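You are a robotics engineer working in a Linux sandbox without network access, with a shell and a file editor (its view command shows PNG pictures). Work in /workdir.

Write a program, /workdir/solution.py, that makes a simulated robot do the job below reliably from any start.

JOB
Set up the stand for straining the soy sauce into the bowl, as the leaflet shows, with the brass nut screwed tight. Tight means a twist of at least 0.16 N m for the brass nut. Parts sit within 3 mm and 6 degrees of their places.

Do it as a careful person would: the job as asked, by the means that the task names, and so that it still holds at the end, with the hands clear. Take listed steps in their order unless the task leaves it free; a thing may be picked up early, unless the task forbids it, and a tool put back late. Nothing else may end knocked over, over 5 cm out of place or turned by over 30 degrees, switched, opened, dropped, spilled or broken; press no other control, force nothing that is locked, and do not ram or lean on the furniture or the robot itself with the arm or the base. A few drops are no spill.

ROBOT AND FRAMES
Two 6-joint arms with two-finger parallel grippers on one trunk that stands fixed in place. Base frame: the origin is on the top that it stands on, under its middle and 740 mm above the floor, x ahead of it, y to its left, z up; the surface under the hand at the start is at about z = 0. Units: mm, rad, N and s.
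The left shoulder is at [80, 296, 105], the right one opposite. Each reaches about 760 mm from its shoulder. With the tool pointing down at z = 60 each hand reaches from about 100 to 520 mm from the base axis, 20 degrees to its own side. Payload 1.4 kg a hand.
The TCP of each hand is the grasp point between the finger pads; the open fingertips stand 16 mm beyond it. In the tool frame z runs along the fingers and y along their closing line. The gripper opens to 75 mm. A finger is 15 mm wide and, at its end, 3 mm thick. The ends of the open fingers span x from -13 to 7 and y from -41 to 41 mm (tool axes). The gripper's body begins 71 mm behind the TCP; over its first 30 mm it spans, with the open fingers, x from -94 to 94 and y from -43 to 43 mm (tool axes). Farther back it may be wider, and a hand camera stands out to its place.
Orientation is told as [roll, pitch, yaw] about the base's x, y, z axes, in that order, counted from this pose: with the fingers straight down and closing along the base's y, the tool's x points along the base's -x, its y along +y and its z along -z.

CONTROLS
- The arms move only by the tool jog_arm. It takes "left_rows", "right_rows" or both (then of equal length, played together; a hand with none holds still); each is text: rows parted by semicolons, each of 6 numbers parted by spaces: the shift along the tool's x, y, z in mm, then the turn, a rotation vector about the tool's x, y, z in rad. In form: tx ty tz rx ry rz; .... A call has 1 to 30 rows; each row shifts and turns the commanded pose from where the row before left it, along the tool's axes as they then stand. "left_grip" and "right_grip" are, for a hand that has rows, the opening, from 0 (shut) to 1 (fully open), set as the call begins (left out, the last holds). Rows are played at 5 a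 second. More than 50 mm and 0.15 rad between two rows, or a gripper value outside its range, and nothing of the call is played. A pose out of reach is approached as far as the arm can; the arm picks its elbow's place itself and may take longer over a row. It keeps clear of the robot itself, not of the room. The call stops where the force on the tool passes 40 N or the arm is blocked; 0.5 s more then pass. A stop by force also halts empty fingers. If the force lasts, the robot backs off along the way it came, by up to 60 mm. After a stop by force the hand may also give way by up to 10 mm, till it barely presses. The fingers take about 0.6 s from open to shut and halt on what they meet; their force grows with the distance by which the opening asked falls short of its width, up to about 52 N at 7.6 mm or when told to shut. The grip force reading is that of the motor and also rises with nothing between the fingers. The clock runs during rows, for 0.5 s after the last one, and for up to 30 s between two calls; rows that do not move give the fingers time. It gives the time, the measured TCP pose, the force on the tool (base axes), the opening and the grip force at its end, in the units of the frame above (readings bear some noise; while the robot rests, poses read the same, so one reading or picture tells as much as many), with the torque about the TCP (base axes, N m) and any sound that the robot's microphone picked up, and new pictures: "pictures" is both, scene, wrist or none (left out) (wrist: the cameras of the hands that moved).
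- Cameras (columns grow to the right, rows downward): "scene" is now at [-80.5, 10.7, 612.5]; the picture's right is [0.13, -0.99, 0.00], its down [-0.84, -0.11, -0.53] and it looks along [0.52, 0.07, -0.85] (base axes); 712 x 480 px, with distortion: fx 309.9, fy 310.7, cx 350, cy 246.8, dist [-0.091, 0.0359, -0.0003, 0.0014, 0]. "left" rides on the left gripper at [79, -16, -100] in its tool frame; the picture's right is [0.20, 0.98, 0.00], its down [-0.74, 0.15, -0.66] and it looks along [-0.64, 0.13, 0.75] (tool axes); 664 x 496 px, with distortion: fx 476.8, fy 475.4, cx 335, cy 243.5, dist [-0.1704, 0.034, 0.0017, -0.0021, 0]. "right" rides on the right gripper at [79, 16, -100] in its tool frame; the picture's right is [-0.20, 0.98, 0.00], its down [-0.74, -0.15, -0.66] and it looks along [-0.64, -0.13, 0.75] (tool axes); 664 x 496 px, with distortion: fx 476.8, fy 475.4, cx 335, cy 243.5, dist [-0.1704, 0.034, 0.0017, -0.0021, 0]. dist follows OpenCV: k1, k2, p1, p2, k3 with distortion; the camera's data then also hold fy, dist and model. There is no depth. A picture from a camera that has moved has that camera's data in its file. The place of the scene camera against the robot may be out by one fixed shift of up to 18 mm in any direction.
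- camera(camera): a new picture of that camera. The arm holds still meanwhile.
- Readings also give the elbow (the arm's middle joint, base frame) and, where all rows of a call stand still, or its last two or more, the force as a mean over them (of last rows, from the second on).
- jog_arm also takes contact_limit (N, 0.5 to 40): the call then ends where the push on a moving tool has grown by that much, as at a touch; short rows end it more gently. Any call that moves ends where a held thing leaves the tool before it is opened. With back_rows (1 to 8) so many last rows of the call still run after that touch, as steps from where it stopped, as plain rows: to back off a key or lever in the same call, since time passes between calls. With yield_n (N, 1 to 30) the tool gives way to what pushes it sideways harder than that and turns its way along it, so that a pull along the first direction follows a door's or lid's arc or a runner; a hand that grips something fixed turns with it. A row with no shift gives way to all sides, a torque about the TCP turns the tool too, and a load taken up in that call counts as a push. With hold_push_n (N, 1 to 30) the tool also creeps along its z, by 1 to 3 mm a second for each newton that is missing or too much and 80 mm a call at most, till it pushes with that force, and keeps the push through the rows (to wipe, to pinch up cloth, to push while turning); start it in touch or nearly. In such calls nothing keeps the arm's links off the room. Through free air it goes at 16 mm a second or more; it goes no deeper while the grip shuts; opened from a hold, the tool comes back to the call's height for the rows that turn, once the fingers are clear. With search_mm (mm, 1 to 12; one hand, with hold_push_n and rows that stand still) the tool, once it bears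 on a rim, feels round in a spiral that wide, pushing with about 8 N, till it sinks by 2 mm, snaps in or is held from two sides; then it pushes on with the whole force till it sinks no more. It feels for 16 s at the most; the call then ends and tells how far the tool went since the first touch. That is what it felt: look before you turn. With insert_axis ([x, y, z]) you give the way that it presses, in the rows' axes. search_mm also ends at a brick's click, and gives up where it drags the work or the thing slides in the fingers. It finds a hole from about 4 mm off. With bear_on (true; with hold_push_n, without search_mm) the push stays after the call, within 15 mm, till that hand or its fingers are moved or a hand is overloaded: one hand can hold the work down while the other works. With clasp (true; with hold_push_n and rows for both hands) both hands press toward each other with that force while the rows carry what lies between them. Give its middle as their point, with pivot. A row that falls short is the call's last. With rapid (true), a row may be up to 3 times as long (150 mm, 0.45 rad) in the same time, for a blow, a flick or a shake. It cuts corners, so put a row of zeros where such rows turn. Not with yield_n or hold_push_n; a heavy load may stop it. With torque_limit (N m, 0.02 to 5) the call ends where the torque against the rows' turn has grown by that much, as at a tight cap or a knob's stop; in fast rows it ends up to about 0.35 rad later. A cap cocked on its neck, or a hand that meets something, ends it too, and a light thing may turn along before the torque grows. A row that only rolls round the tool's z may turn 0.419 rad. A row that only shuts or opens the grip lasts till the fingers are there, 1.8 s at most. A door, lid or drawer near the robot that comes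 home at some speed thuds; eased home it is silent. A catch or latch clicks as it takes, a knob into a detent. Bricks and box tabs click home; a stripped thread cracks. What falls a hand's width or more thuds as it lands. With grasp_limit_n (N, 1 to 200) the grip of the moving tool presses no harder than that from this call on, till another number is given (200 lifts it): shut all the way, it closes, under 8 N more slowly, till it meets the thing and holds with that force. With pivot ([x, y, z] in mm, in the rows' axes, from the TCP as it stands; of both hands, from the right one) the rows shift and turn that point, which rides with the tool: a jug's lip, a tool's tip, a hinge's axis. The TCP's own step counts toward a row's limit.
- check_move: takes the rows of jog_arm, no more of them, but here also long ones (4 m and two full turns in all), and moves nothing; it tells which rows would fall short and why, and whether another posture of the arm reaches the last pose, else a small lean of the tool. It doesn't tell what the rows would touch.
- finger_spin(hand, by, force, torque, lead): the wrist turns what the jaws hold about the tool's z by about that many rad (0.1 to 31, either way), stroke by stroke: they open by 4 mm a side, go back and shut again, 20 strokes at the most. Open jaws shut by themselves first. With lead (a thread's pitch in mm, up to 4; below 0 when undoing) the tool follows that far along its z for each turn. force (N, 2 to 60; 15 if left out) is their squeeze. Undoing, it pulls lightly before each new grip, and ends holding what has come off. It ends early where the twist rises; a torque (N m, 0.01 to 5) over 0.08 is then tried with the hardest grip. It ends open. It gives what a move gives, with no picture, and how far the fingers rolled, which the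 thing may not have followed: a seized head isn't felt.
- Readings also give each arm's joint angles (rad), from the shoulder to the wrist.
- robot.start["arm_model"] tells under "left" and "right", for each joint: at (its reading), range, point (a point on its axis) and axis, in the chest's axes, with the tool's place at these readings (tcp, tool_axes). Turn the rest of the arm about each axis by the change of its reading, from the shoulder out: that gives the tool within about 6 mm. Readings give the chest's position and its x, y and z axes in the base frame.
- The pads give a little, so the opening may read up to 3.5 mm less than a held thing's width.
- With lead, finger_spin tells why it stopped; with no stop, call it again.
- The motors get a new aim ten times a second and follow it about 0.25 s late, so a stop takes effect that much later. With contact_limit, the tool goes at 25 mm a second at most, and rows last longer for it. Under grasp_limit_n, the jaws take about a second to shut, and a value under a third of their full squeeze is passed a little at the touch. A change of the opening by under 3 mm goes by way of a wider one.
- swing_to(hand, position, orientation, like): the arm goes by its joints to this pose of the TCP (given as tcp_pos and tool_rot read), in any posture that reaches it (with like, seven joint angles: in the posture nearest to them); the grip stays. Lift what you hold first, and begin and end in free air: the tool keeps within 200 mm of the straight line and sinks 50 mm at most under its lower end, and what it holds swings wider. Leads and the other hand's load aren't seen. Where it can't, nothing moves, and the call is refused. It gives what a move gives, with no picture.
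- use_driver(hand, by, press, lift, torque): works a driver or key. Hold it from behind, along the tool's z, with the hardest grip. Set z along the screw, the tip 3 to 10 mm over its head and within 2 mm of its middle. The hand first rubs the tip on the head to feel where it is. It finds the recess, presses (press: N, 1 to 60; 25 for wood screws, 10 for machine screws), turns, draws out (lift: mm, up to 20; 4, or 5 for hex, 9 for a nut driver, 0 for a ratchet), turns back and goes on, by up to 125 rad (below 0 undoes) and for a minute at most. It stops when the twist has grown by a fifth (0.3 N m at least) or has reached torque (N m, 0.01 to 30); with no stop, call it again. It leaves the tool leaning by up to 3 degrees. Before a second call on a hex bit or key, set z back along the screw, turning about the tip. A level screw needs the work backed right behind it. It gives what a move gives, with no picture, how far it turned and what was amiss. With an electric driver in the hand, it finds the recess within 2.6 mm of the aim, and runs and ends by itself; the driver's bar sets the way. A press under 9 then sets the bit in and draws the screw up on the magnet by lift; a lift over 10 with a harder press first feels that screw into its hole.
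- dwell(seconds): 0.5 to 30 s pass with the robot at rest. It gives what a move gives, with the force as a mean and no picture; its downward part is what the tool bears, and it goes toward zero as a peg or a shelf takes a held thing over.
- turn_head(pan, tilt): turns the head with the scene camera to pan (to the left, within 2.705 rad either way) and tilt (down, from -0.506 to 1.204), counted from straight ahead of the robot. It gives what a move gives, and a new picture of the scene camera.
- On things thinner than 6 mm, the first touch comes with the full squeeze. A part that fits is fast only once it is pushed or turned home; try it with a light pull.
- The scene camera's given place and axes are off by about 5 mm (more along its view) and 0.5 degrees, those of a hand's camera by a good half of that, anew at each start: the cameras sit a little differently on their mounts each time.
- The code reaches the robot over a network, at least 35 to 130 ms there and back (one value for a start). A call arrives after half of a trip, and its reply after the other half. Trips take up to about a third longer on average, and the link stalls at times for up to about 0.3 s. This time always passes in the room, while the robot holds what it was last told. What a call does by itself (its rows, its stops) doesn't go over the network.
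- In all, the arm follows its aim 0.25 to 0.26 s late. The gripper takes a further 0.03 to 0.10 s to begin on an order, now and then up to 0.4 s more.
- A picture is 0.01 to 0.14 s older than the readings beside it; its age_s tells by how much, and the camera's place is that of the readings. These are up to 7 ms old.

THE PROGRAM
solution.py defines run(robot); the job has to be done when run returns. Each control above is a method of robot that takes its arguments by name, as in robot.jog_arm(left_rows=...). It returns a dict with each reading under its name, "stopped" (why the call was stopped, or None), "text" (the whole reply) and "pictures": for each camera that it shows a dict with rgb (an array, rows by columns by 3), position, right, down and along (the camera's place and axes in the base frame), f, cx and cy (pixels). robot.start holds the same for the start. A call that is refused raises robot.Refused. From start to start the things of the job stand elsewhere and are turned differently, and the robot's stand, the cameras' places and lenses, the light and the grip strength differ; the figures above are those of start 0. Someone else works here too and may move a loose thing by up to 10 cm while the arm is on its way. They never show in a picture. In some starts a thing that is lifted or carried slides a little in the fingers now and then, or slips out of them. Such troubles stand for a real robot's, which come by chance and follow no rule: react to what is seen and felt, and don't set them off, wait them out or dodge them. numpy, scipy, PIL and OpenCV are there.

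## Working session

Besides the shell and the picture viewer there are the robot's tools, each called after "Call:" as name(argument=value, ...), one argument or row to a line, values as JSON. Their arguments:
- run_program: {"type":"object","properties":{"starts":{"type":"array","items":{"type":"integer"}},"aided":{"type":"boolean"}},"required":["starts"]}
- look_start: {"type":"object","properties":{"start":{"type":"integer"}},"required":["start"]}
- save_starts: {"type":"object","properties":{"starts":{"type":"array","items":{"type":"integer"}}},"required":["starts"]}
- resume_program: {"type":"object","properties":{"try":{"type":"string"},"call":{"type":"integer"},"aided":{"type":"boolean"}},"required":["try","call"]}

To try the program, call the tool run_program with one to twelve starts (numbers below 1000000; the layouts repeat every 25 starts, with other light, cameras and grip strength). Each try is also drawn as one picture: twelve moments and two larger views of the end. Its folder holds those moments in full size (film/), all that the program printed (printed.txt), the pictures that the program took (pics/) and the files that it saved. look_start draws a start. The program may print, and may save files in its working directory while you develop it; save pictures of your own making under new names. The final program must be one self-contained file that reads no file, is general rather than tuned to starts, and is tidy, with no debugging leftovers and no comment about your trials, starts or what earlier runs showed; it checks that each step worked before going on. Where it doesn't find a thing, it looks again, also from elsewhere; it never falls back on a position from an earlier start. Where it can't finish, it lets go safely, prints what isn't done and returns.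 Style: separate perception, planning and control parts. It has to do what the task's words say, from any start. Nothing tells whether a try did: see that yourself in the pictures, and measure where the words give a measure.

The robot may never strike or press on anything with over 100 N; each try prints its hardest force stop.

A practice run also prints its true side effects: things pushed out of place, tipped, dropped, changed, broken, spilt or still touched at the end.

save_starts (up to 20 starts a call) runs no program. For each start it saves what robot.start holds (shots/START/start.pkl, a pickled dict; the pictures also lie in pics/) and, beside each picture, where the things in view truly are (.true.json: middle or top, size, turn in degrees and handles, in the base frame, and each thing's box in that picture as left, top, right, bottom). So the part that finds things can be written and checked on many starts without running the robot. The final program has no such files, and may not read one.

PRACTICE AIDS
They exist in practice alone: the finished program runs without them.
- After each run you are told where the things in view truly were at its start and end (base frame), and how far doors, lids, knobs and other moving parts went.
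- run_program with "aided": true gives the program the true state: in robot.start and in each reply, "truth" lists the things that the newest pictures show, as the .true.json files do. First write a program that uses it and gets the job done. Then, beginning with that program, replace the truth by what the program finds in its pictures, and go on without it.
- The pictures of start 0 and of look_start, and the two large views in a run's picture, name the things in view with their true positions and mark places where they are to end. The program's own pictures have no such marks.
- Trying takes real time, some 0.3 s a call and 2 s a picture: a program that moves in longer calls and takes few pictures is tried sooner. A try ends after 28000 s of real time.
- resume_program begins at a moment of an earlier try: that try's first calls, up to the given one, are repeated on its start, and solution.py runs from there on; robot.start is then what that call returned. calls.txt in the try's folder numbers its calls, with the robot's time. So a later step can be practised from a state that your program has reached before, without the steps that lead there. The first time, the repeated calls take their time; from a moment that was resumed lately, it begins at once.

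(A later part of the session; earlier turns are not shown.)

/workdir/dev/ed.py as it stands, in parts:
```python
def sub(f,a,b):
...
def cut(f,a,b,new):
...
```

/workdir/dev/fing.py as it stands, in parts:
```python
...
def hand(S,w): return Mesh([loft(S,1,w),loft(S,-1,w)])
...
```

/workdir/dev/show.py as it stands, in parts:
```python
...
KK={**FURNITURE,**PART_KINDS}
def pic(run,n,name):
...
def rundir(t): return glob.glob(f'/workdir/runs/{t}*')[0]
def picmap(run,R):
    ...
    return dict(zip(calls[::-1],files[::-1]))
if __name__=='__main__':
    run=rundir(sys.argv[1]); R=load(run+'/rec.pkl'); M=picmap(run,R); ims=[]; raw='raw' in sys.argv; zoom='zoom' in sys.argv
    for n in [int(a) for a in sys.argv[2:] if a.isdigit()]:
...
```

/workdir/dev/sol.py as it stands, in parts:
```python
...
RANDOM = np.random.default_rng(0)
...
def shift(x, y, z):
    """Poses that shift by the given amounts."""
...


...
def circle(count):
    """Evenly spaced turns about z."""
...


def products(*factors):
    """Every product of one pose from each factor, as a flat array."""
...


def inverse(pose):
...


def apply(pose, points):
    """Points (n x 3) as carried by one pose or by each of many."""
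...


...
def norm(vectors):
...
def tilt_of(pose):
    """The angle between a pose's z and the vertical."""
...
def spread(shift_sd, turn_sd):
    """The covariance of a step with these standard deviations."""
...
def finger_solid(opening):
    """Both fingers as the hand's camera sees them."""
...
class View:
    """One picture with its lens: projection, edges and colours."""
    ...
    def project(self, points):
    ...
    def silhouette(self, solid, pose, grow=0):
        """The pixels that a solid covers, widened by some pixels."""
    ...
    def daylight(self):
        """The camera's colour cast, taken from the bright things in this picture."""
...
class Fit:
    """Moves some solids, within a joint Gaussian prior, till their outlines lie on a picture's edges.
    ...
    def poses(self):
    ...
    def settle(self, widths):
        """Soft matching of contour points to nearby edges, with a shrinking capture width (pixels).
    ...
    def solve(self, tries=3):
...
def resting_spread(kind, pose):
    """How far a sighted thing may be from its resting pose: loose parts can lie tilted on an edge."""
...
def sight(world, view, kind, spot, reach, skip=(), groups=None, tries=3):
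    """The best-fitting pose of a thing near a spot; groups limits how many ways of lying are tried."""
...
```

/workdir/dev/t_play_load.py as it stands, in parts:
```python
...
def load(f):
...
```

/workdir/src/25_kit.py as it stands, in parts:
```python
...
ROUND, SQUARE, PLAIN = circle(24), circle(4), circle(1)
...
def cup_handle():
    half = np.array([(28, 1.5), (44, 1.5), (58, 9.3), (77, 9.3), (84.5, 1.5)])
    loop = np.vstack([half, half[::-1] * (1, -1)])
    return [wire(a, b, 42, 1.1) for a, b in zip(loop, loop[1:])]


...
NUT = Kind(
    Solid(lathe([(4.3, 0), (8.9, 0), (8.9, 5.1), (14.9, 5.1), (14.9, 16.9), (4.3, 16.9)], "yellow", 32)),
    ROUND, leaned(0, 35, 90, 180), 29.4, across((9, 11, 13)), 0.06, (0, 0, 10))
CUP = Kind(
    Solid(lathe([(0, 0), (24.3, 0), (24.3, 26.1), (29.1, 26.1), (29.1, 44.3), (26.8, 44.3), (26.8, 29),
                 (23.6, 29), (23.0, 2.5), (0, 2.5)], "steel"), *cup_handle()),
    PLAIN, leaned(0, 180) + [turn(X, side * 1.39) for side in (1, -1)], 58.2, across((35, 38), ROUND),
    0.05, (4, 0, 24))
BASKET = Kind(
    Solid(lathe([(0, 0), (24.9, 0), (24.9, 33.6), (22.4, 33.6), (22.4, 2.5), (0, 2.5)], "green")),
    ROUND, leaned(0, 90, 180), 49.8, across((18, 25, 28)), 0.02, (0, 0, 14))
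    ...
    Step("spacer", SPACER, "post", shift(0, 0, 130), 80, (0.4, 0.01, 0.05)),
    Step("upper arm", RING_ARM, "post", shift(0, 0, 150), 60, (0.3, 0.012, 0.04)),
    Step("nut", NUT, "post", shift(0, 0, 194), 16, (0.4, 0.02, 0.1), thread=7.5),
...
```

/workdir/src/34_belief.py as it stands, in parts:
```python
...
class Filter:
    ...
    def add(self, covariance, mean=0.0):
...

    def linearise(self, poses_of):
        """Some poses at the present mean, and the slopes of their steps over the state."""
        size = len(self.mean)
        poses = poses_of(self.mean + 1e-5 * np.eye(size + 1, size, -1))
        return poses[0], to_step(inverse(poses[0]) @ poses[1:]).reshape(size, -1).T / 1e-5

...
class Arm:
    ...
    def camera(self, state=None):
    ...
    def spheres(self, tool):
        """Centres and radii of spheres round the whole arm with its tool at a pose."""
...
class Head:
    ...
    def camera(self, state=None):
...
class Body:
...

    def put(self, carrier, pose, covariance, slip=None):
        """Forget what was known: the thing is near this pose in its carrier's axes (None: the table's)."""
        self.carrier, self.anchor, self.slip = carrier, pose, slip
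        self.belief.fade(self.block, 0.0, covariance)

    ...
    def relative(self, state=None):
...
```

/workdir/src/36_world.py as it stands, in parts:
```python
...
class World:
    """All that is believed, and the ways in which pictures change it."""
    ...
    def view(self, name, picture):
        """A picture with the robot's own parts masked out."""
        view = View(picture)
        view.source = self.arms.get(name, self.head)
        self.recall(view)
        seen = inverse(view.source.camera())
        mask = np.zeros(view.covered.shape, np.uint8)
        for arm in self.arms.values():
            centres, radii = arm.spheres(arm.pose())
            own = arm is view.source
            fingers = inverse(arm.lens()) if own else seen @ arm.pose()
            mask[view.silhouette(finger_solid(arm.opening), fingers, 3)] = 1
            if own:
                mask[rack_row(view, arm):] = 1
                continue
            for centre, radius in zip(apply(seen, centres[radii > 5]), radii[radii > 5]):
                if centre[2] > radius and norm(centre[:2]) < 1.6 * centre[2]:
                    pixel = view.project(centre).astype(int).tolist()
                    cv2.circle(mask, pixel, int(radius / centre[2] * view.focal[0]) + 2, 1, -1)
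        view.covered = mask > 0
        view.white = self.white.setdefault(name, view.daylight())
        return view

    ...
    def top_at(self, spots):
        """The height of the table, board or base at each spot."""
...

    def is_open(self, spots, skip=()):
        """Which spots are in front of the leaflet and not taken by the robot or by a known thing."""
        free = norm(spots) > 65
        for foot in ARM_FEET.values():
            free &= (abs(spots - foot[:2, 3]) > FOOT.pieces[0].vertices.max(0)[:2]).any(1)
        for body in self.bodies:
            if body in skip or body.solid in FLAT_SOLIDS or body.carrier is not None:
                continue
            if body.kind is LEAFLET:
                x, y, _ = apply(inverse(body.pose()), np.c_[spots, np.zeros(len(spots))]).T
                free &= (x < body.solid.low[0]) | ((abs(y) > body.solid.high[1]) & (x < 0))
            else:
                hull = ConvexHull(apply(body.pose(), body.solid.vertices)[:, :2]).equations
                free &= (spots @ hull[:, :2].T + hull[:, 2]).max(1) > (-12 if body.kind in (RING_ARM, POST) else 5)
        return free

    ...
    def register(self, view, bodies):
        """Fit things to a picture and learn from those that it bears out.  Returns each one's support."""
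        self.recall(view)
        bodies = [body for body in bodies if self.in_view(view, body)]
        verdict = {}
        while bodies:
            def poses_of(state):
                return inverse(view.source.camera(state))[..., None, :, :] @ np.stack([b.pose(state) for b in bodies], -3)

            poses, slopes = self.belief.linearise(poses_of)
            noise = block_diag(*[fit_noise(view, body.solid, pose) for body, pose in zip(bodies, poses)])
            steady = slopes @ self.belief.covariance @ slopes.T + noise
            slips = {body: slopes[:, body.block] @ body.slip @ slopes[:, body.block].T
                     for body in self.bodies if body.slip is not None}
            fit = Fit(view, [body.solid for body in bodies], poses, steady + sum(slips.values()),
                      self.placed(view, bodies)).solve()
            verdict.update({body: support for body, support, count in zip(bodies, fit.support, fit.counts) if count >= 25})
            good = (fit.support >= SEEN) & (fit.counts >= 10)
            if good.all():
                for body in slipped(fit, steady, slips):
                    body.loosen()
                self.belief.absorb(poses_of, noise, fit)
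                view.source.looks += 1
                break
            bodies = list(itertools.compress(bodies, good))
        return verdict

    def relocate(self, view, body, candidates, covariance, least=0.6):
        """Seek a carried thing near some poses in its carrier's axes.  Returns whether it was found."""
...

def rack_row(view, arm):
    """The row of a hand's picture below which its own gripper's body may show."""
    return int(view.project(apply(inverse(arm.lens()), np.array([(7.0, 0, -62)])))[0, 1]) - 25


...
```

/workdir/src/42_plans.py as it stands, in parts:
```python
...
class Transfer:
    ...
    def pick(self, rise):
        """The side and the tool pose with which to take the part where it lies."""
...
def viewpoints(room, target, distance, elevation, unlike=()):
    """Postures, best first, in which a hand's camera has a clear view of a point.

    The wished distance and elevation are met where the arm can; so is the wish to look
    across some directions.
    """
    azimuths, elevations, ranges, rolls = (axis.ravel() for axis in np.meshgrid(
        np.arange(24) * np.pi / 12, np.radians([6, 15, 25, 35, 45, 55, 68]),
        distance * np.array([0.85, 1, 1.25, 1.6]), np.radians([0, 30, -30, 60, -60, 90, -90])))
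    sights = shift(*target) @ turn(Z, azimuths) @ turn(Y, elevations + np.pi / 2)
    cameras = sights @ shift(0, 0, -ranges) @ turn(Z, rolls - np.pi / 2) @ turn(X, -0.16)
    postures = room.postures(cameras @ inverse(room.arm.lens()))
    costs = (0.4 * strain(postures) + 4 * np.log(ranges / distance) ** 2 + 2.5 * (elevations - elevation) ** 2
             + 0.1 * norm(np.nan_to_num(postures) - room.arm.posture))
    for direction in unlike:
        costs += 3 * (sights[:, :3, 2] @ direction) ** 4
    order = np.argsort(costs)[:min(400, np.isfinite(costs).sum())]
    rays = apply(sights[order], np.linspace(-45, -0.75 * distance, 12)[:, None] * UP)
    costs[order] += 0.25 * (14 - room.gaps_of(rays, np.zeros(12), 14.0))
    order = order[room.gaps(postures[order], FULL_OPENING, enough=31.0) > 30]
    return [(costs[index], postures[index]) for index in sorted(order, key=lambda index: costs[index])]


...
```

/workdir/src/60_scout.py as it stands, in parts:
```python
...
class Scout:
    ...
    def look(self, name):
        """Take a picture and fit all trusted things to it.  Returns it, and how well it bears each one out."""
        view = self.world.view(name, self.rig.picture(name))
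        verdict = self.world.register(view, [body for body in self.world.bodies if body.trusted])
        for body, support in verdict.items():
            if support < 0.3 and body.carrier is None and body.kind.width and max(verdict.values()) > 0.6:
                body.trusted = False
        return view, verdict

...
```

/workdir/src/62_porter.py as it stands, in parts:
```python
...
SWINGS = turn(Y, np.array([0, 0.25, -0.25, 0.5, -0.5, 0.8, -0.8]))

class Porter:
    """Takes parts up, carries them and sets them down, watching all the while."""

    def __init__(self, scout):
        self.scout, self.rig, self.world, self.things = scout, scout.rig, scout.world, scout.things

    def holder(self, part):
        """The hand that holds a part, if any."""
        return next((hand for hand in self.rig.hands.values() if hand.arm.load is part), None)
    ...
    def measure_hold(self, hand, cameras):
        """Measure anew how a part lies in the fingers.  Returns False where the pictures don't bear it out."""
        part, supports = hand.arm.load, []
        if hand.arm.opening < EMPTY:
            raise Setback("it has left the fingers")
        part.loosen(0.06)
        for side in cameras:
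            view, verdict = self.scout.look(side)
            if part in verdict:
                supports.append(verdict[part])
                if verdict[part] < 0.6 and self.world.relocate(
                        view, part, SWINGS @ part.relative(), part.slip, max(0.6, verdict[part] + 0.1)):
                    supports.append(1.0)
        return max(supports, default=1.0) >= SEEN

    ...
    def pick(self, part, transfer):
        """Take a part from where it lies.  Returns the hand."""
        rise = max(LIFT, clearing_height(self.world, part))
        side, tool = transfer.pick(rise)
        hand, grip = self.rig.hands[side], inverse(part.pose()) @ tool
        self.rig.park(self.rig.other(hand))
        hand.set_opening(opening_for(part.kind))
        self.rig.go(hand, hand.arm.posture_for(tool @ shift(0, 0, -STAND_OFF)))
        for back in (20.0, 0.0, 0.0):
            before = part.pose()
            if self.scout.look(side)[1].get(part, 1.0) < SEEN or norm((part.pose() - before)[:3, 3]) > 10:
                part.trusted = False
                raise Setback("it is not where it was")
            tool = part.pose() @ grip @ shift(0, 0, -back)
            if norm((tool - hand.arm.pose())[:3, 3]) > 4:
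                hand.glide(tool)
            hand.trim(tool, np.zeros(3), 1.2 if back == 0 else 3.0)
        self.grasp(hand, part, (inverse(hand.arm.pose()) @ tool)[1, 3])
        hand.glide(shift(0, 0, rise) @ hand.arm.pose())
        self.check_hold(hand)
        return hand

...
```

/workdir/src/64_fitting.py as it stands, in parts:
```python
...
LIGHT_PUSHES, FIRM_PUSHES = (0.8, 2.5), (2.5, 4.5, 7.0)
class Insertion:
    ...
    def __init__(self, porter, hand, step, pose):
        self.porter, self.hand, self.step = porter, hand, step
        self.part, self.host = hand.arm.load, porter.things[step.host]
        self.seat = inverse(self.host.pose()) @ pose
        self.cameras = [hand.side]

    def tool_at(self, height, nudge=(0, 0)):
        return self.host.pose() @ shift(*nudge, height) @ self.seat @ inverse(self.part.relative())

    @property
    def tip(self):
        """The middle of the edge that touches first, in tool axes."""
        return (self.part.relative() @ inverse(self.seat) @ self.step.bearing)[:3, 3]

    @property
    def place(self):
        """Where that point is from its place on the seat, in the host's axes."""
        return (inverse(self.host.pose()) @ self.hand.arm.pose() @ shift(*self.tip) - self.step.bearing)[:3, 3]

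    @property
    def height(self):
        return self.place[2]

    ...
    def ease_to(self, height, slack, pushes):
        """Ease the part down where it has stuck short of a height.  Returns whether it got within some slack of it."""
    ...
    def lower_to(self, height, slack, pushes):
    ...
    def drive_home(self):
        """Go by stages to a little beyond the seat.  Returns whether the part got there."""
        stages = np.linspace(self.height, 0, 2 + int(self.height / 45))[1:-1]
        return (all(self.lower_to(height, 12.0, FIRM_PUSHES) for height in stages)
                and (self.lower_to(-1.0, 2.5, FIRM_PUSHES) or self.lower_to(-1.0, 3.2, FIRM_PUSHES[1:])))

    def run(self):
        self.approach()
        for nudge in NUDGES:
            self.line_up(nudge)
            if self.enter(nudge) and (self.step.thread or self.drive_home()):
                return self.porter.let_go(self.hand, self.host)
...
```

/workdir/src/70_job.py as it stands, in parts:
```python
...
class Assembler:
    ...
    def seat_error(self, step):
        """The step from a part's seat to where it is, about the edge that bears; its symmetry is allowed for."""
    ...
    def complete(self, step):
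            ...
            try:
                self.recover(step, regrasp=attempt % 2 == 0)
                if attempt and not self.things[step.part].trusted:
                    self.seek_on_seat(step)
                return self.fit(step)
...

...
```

View /workdir/view/m2.png

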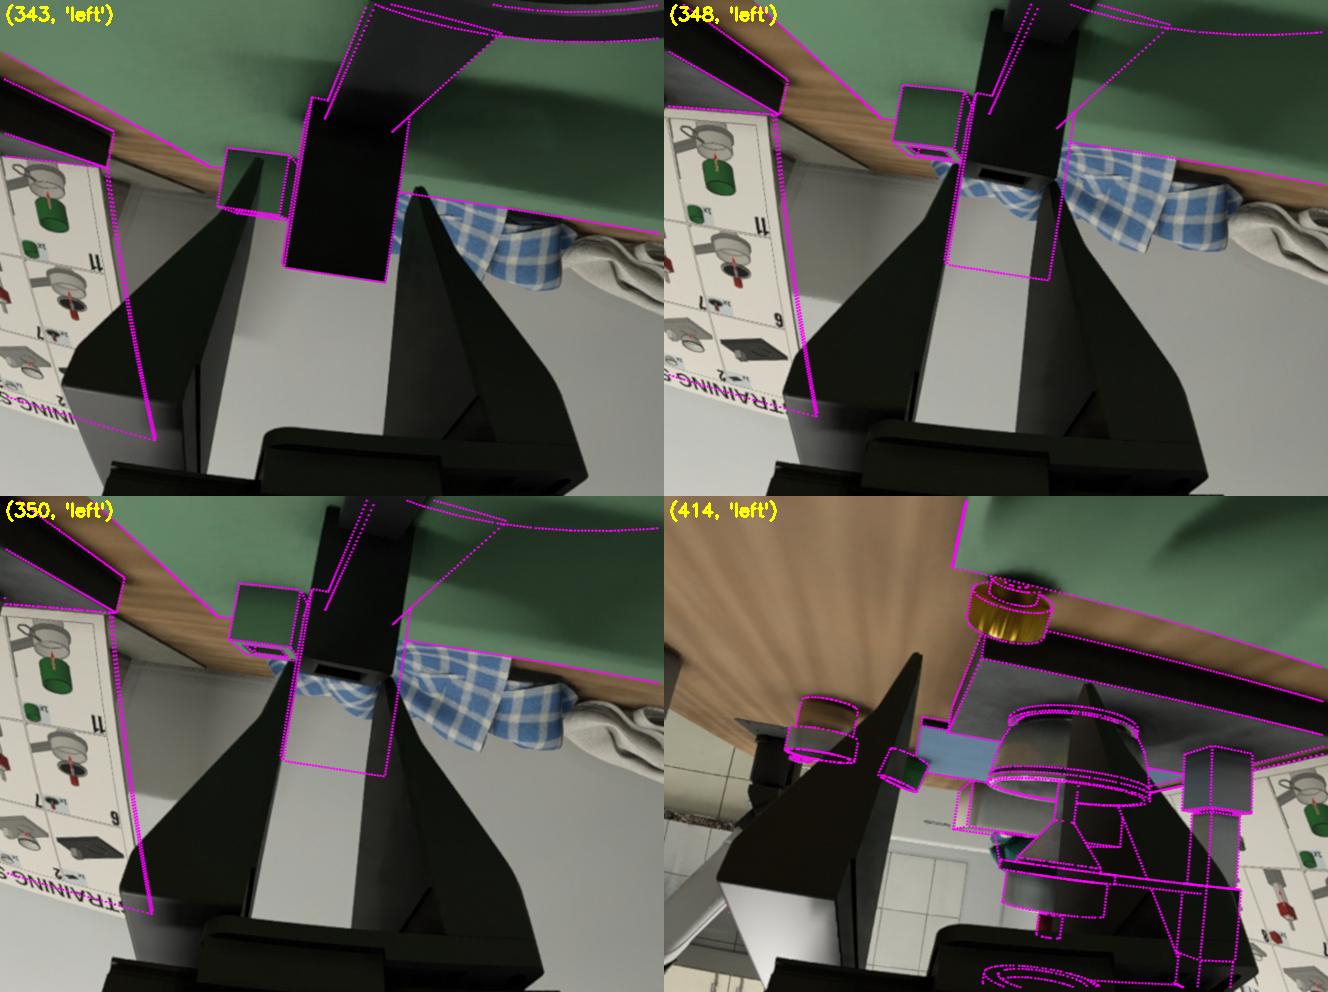

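View /workdir/view/m1.png

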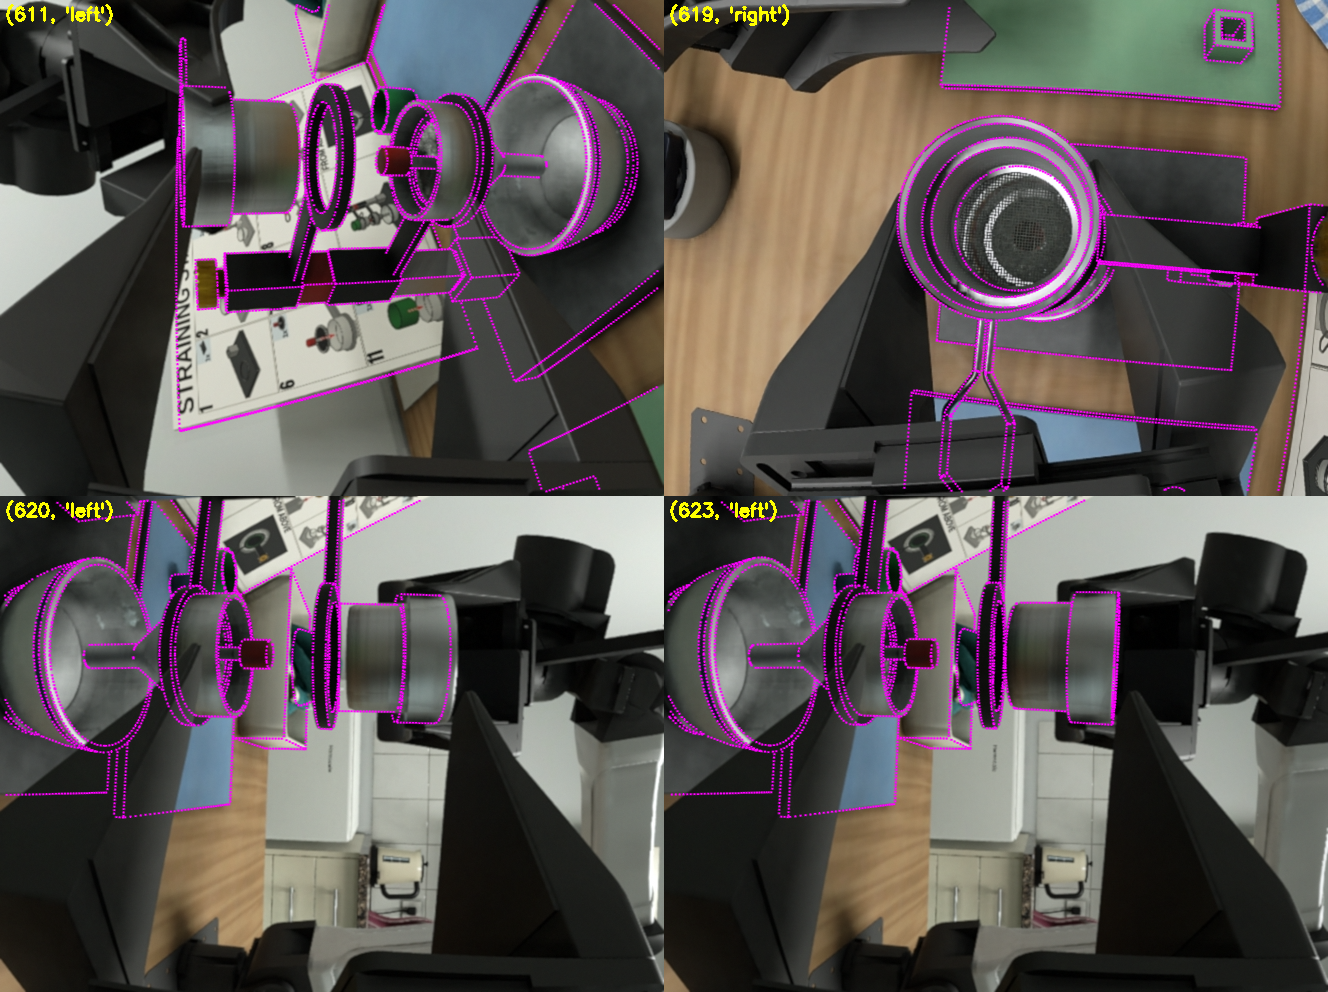

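```bash
cd /workdir/dev; python3 - <<'E'
from ed import *
k='src/25_kit.py'
sub(k,"""[(28, 1.5), (44, 1.5), (58, 9.3), (77, 9.3), (84.5, 1.5)]""","""[(28, 1.5), (45.2, 1.5), (56.8, 9.1), (78.6, 9.1), (84, 1.4)]""")
sub(k,"""[(4.3, 0), (8.9, 0), (8.9, 5.1), (14.9, 5.1), (14.9, 16.9), (4.3, 16.9)]""","""[(4.1, 0), (8.9, 0), (8.9, 5.1), (14.7, 5.1), (14.2, 16.9), (4.1, 16.9)]""")
sub(k,"""[(0, 0), (24.3, 0), (24.3, 26.1), (29.1, 26.1), (29.1, 44.3), (26.8, 44.3), (26.8, 29),
                 (23.6, 29), (23.0, 2.5), (0, 2.5)]""","""[(0, 0), (24.4, 0), (24.4, 26.1), (29, 26.1), (29, 44.4), (26.8, 44.4), (26.8, 29),
                 (23.7, 29), (24.2, 0.7), (21.2, 0.7), (21.2, 0.3), (0, 0.3)]""")
sub(k,"[(0, 0), (24.9, 0), (24.9, 33.6), (22.4, 33.6), (22.4, 2.5), (0, 2.5)]","[(0, 0), (24.8, 0), (25, 33.7), (22.7, 33.7), (22.9, 2.6), (0, 2.6)]")

sub('src/34_belief.py','''    def linearise(self''','''    def constrain(self, block, slopes, change, sd):
        """Take in that a weighted sum over a block is by so much greater than believed."""
        shared = self.covariance[:, block] @ slopes
        gain = shared / (slopes @ shared[block] + sd ** 2)
        self.mean = self.mean + gain * change
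        self.covariance = self.covariance - np.outer(gain, shared)

    def linearise(self''')
w='src/36_world.py'
cut(w,"        seen = inverse(view.source.camera())\n        mask =","        view.white = self.white.setdefault",'''        for arm in self.arms.values():
            view.covered |= arm_mask(view, arm)
''')
sub(w,'''def rack_row(view, arm):''','''def arm_mask(view, arm):
    """The pixels where an arm shows; what it holds in front of itself is left free."""
    seen = inverse(view.source.camera())
    near, far = np.zeros((2, *view.covered.shape), np.uint8)
    if arm is view.source:
        near[rack_row(view, arm):] = 1
    else:
        centres, radii = arm.spheres(arm.pose())
        reach = norm((seen @ arm.pose())[:3, 3])
        for centre, radius in zip(apply(seen, centres[radii > 5]), radii[radii > 5]):
            if centre[2] > radius and norm(centre[:2]) < 1.6 * centre[2]:
                pixel, size = view.project(centre).astype(int).tolist(), int(radius / centre[2] * view.focal[0]) + 2
                cv2.circle(far if norm(centre) > reach else near, pixel, size, 1, -1)
        if arm.load:
            far[view.silhouette(arm.load.solid, seen @ arm.load.pose(), 10)] = 0
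    return (near + far > 0) | view.silhouette(finger_solid(arm.opening), seen @ arm.pose(), 3)


def rack_row(view, arm):''')
sub(w,'''    def is_open(self''','''    def ground(self, body):
        """Take in that a loose part touches the top under it, unless it plainly lies on something else."""
        pose, vertices = body.pose(), body.solid.vertices
        points = apply(pose, vertices)
        gaps = points[:, 2] - np.min([self.top_at(points[:, :2] + aside) for aside in 3 * SQUARE[:, :2, 0]], 0)
        if -8 < gaps.min() < 4.5:
            slopes = np.r_[pose[2, :3], np.cross(vertices[gaps.argmin()], pose[2, :3])]
            self.belief.constrain(body.block, slopes, -gaps.min(), 0.6)

    def is_open(self''')
sub(w,'''                view.source.looks += 1
''','''                view.source.looks += 1
                for body in bodies:
                    if body.is_loose:
                        self.ground(body)
''')
sub('src/34_belief.py','''    def put(self, carrier''','''    @property
    def is_loose(self):
        """Whether it is a part that is neither held nor seated."""
        return self.carrier is None and self.kind.width > 0

    def put(self, carrier''')
sub('src/60_scout.py',"body.carrier is None and body.kind.width and max","body.is_loose and max")

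f='src/64_fitting.py'
cut(f,'        return (all(self.lower_to(height, 12.0','    def run(self)','''        if not all(self.lower_to(height, 12.0, FIRM_PUSHES) for height in stages):
            return False
        return self.lower_to(-1.0, 2.5, FIRM_PUSHES[:2]) or self.ease_to(-1.0, 1 + self.last_drop, FIRM_PUSHES[1:])

''')
sub(f,'"""Go by stages to a little beyond the seat.  Returns whether the part got there."""','"""Go by stages to a little beyond the seat.  Returns whether the part got there, or near enough to settle."""')
sub(f,'''        self.cameras = [hand.side]

''','''        self.cameras = [hand.side]
        self.last_drop = np.clip(0.3 * step.travel, 2.2, 6.0)   # where a fingertip meets the stand first

''')
p='src/62_porter.py'
sub(p,'''            if part in verdict:
                supports.append(verdict[part])
                if verdict[part] < 0.6 and self.world.relocate(
                        view, part, SWINGS @ part.relative(), part.slip, max(0.6, verdict[part] + 0.1)):
                    supports.append(1.0)
''','''            if part in verdict:
                supports.append(verdict[part])
                if verdict[part] < 0.55 and self.world.relocate(
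                        view, part, slid_poses(hand.arm, part), part.slip, max(0.6, verdict[part] + 0.15)):
                    supports.append(1.0)
''')
sub(p,'''class Porter:''','''def slid_poses(arm, part):
    """Poses in the fingers to which a part may have swung or sunk."""
    downward = -arm.pose()[2, :3] * (1, 0, 1)
    return products(shift(*np.outer(downward, (0, 10, 20))), SWINGS, part.relative())


class Porter:''')
sub(p,'''        side, tool = transfer.pick(rise)
''','''        try:
            side, tool = transfer.pick(rise)
        except Setback:
            part.trusted = False
            raise
''')
sub('src/42_plans.py',"             + 0.1 * norm(np.nan_to_num(postures) - room.arm.posture))","             + 0.1 * norm(np.nan_to_num(postures) - room.arm.posture) + 0.15 * RANDOM.random(len(ranges)))")
j='src/70_job.py'
sub(j,'''                if attempt and not self.things[step.part].trusted:
''','''                if attempt and not self.things[step.part].trusted and norm(self.seat_error(step)[:2]) < 120:
''')
E
cd ..; python3 build.py; cd dev; cat > t_cup.py <<'E'
from show import *
def fake(run,n):
    run=rundir(run); R=load(run+'/rec.pkl'); M=picmap(run,R); key=[k for k in M if k[0]==n][0]; v=View(pic(run,*M[key])); r=[r for r in R if r['k']=='reg' and r['pic'][0]==n][-1]
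    W=World(); W.head.camera=lambda s=None:r['cam']; v.source=W.head; W.recall=lambda v:None; B={}
    for k,p in r['bodies']: B[k]=W.add(KK[k]); B[k].put(None,p,spread(1,.01))
    for s,(t,o) in r['tools'].items(): v.covered|=v.silhouette(finger_solid(o),inverse(r['cam'])@t,3)
    v.covered[415:]=True; v.white=v.daylight(); return W,v,B
if __name__=='__main__':
  for run,n,k in [('024_start101',n,'cup') for n in (585,592,597,599,605,609)]+[('024_start124',400,'nut'),('024_start107',414,'nut'),('024_start107',420,'nut')]:
    W,v,B=fake(run,n); s=sight(W,v,KK[k],KK[k].centre(B[k].pose())[:2],25,[B[k]]); f=Fit(v,[KK[k].solid],(inverse(v.source.camera())@s.pose)[None],resting_spread(KK[k],s.pose)).solve()
    print(run,n,k,round(s.score,2),KK[k].centre(s.pose),round(tilt_of(s.pose),3),f.support)
  for run,n in (('024_start108',587),('024_start108',615),('024_start108',834),('024_start112',619)):
    W,v,B=fake(run,n); f=Fit(v,[CUP.solid],(inverse(v.source.camera())@B['cup'].pose())[None],spread(3,.08)).solve(); P=v.source.camera()@f.poses[0]; print(n,f.support,P[:3,3]-B['upper arm'].pose()[:3,3],P[:2,2]*1e3)
E
python3 t_cup.py
```

```text
024_start101 585 cup 0.78 [ 224.96 -137.88   28.01] 0.223 [0.49]
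024_start101 592 cup 0.91 [ 218.13 -141.59   25.83] 0.2 [0.76]
024_start101 597 cup 0.74 [ 225.05 -138.76   28.02] 0.195 [0.48]
024_start101 599 cup 0.62 [ 271.57 -347.34   17.46] 0.187 [0.25]
024_start101 605 cup 0.92 [ 217.64 -142.45   26.51] 0.204 [0.72]
024_start101 609 cup 0.68 [ 223.51 -142.93   27.55] 0.197 [0.46]
024_start124 400 nut 1.16 [274.39 128.53  17.42] 0.03 [0.59]
024_start107 414 nut 0.94 [259.16 177.75  14.02] 0.747 [0.5]
024_start107 420 nut 1.22 [260.08 178.73  12.25] 0.815 [0.81]
587 [0.85] [-106.35   -2.83   19.75] [8.86 4.05]
615 [0.84] [-105.89    0.53  -22.3 ] [ -6.5  -44.88]
834 [0.83] [-104.71    2.86  -22.7 ] [-10.33 -49.36]
619 [0.77] [-105.63   -0.33    9.28] [-6.18  8.55]
```

```bash
cd /workdir; ls; ls src; wc -l src/*; ls -d */ ; ls runs 2>/dev/null | tail -5
```

```text
build.py
dev
pics
runs
shots
solution.py
src
start0
view
00_head.py
10_geometry.py
20_robot.py
25_kit.py
30_view.py
32_fit.py
34_belief.py
36_world.py
38_find.py
40_room.py
42_plans.py
50_control.py
60_scout.py
62_porter.py
64_fitting.py
66_screwing.py
70_job.py
    22 src/00_head.py
   263 src/10_geometry.py
   143 src/20_robot.py
   148 src/25_kit.py
   146 src/30_view.py
   147 src/32_fit.py
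   172 src/34_belief.py
   175 src/36_world.py
   166 src/38_find.py
   169 src/40_room.py
   203 src/42_plans.py
   231 src/50_control.py
   186 src/60_scout.py
   134 src/62_porter.py
   114 src/64_fitting.py
    86 src/66_screwing.py
   148 src/70_job.py
  2653 total
dev/
pics/
runs/
shots/
src/
start0/
view/
024_start107
024_start108
024_start109
024_start112
024_start124
```

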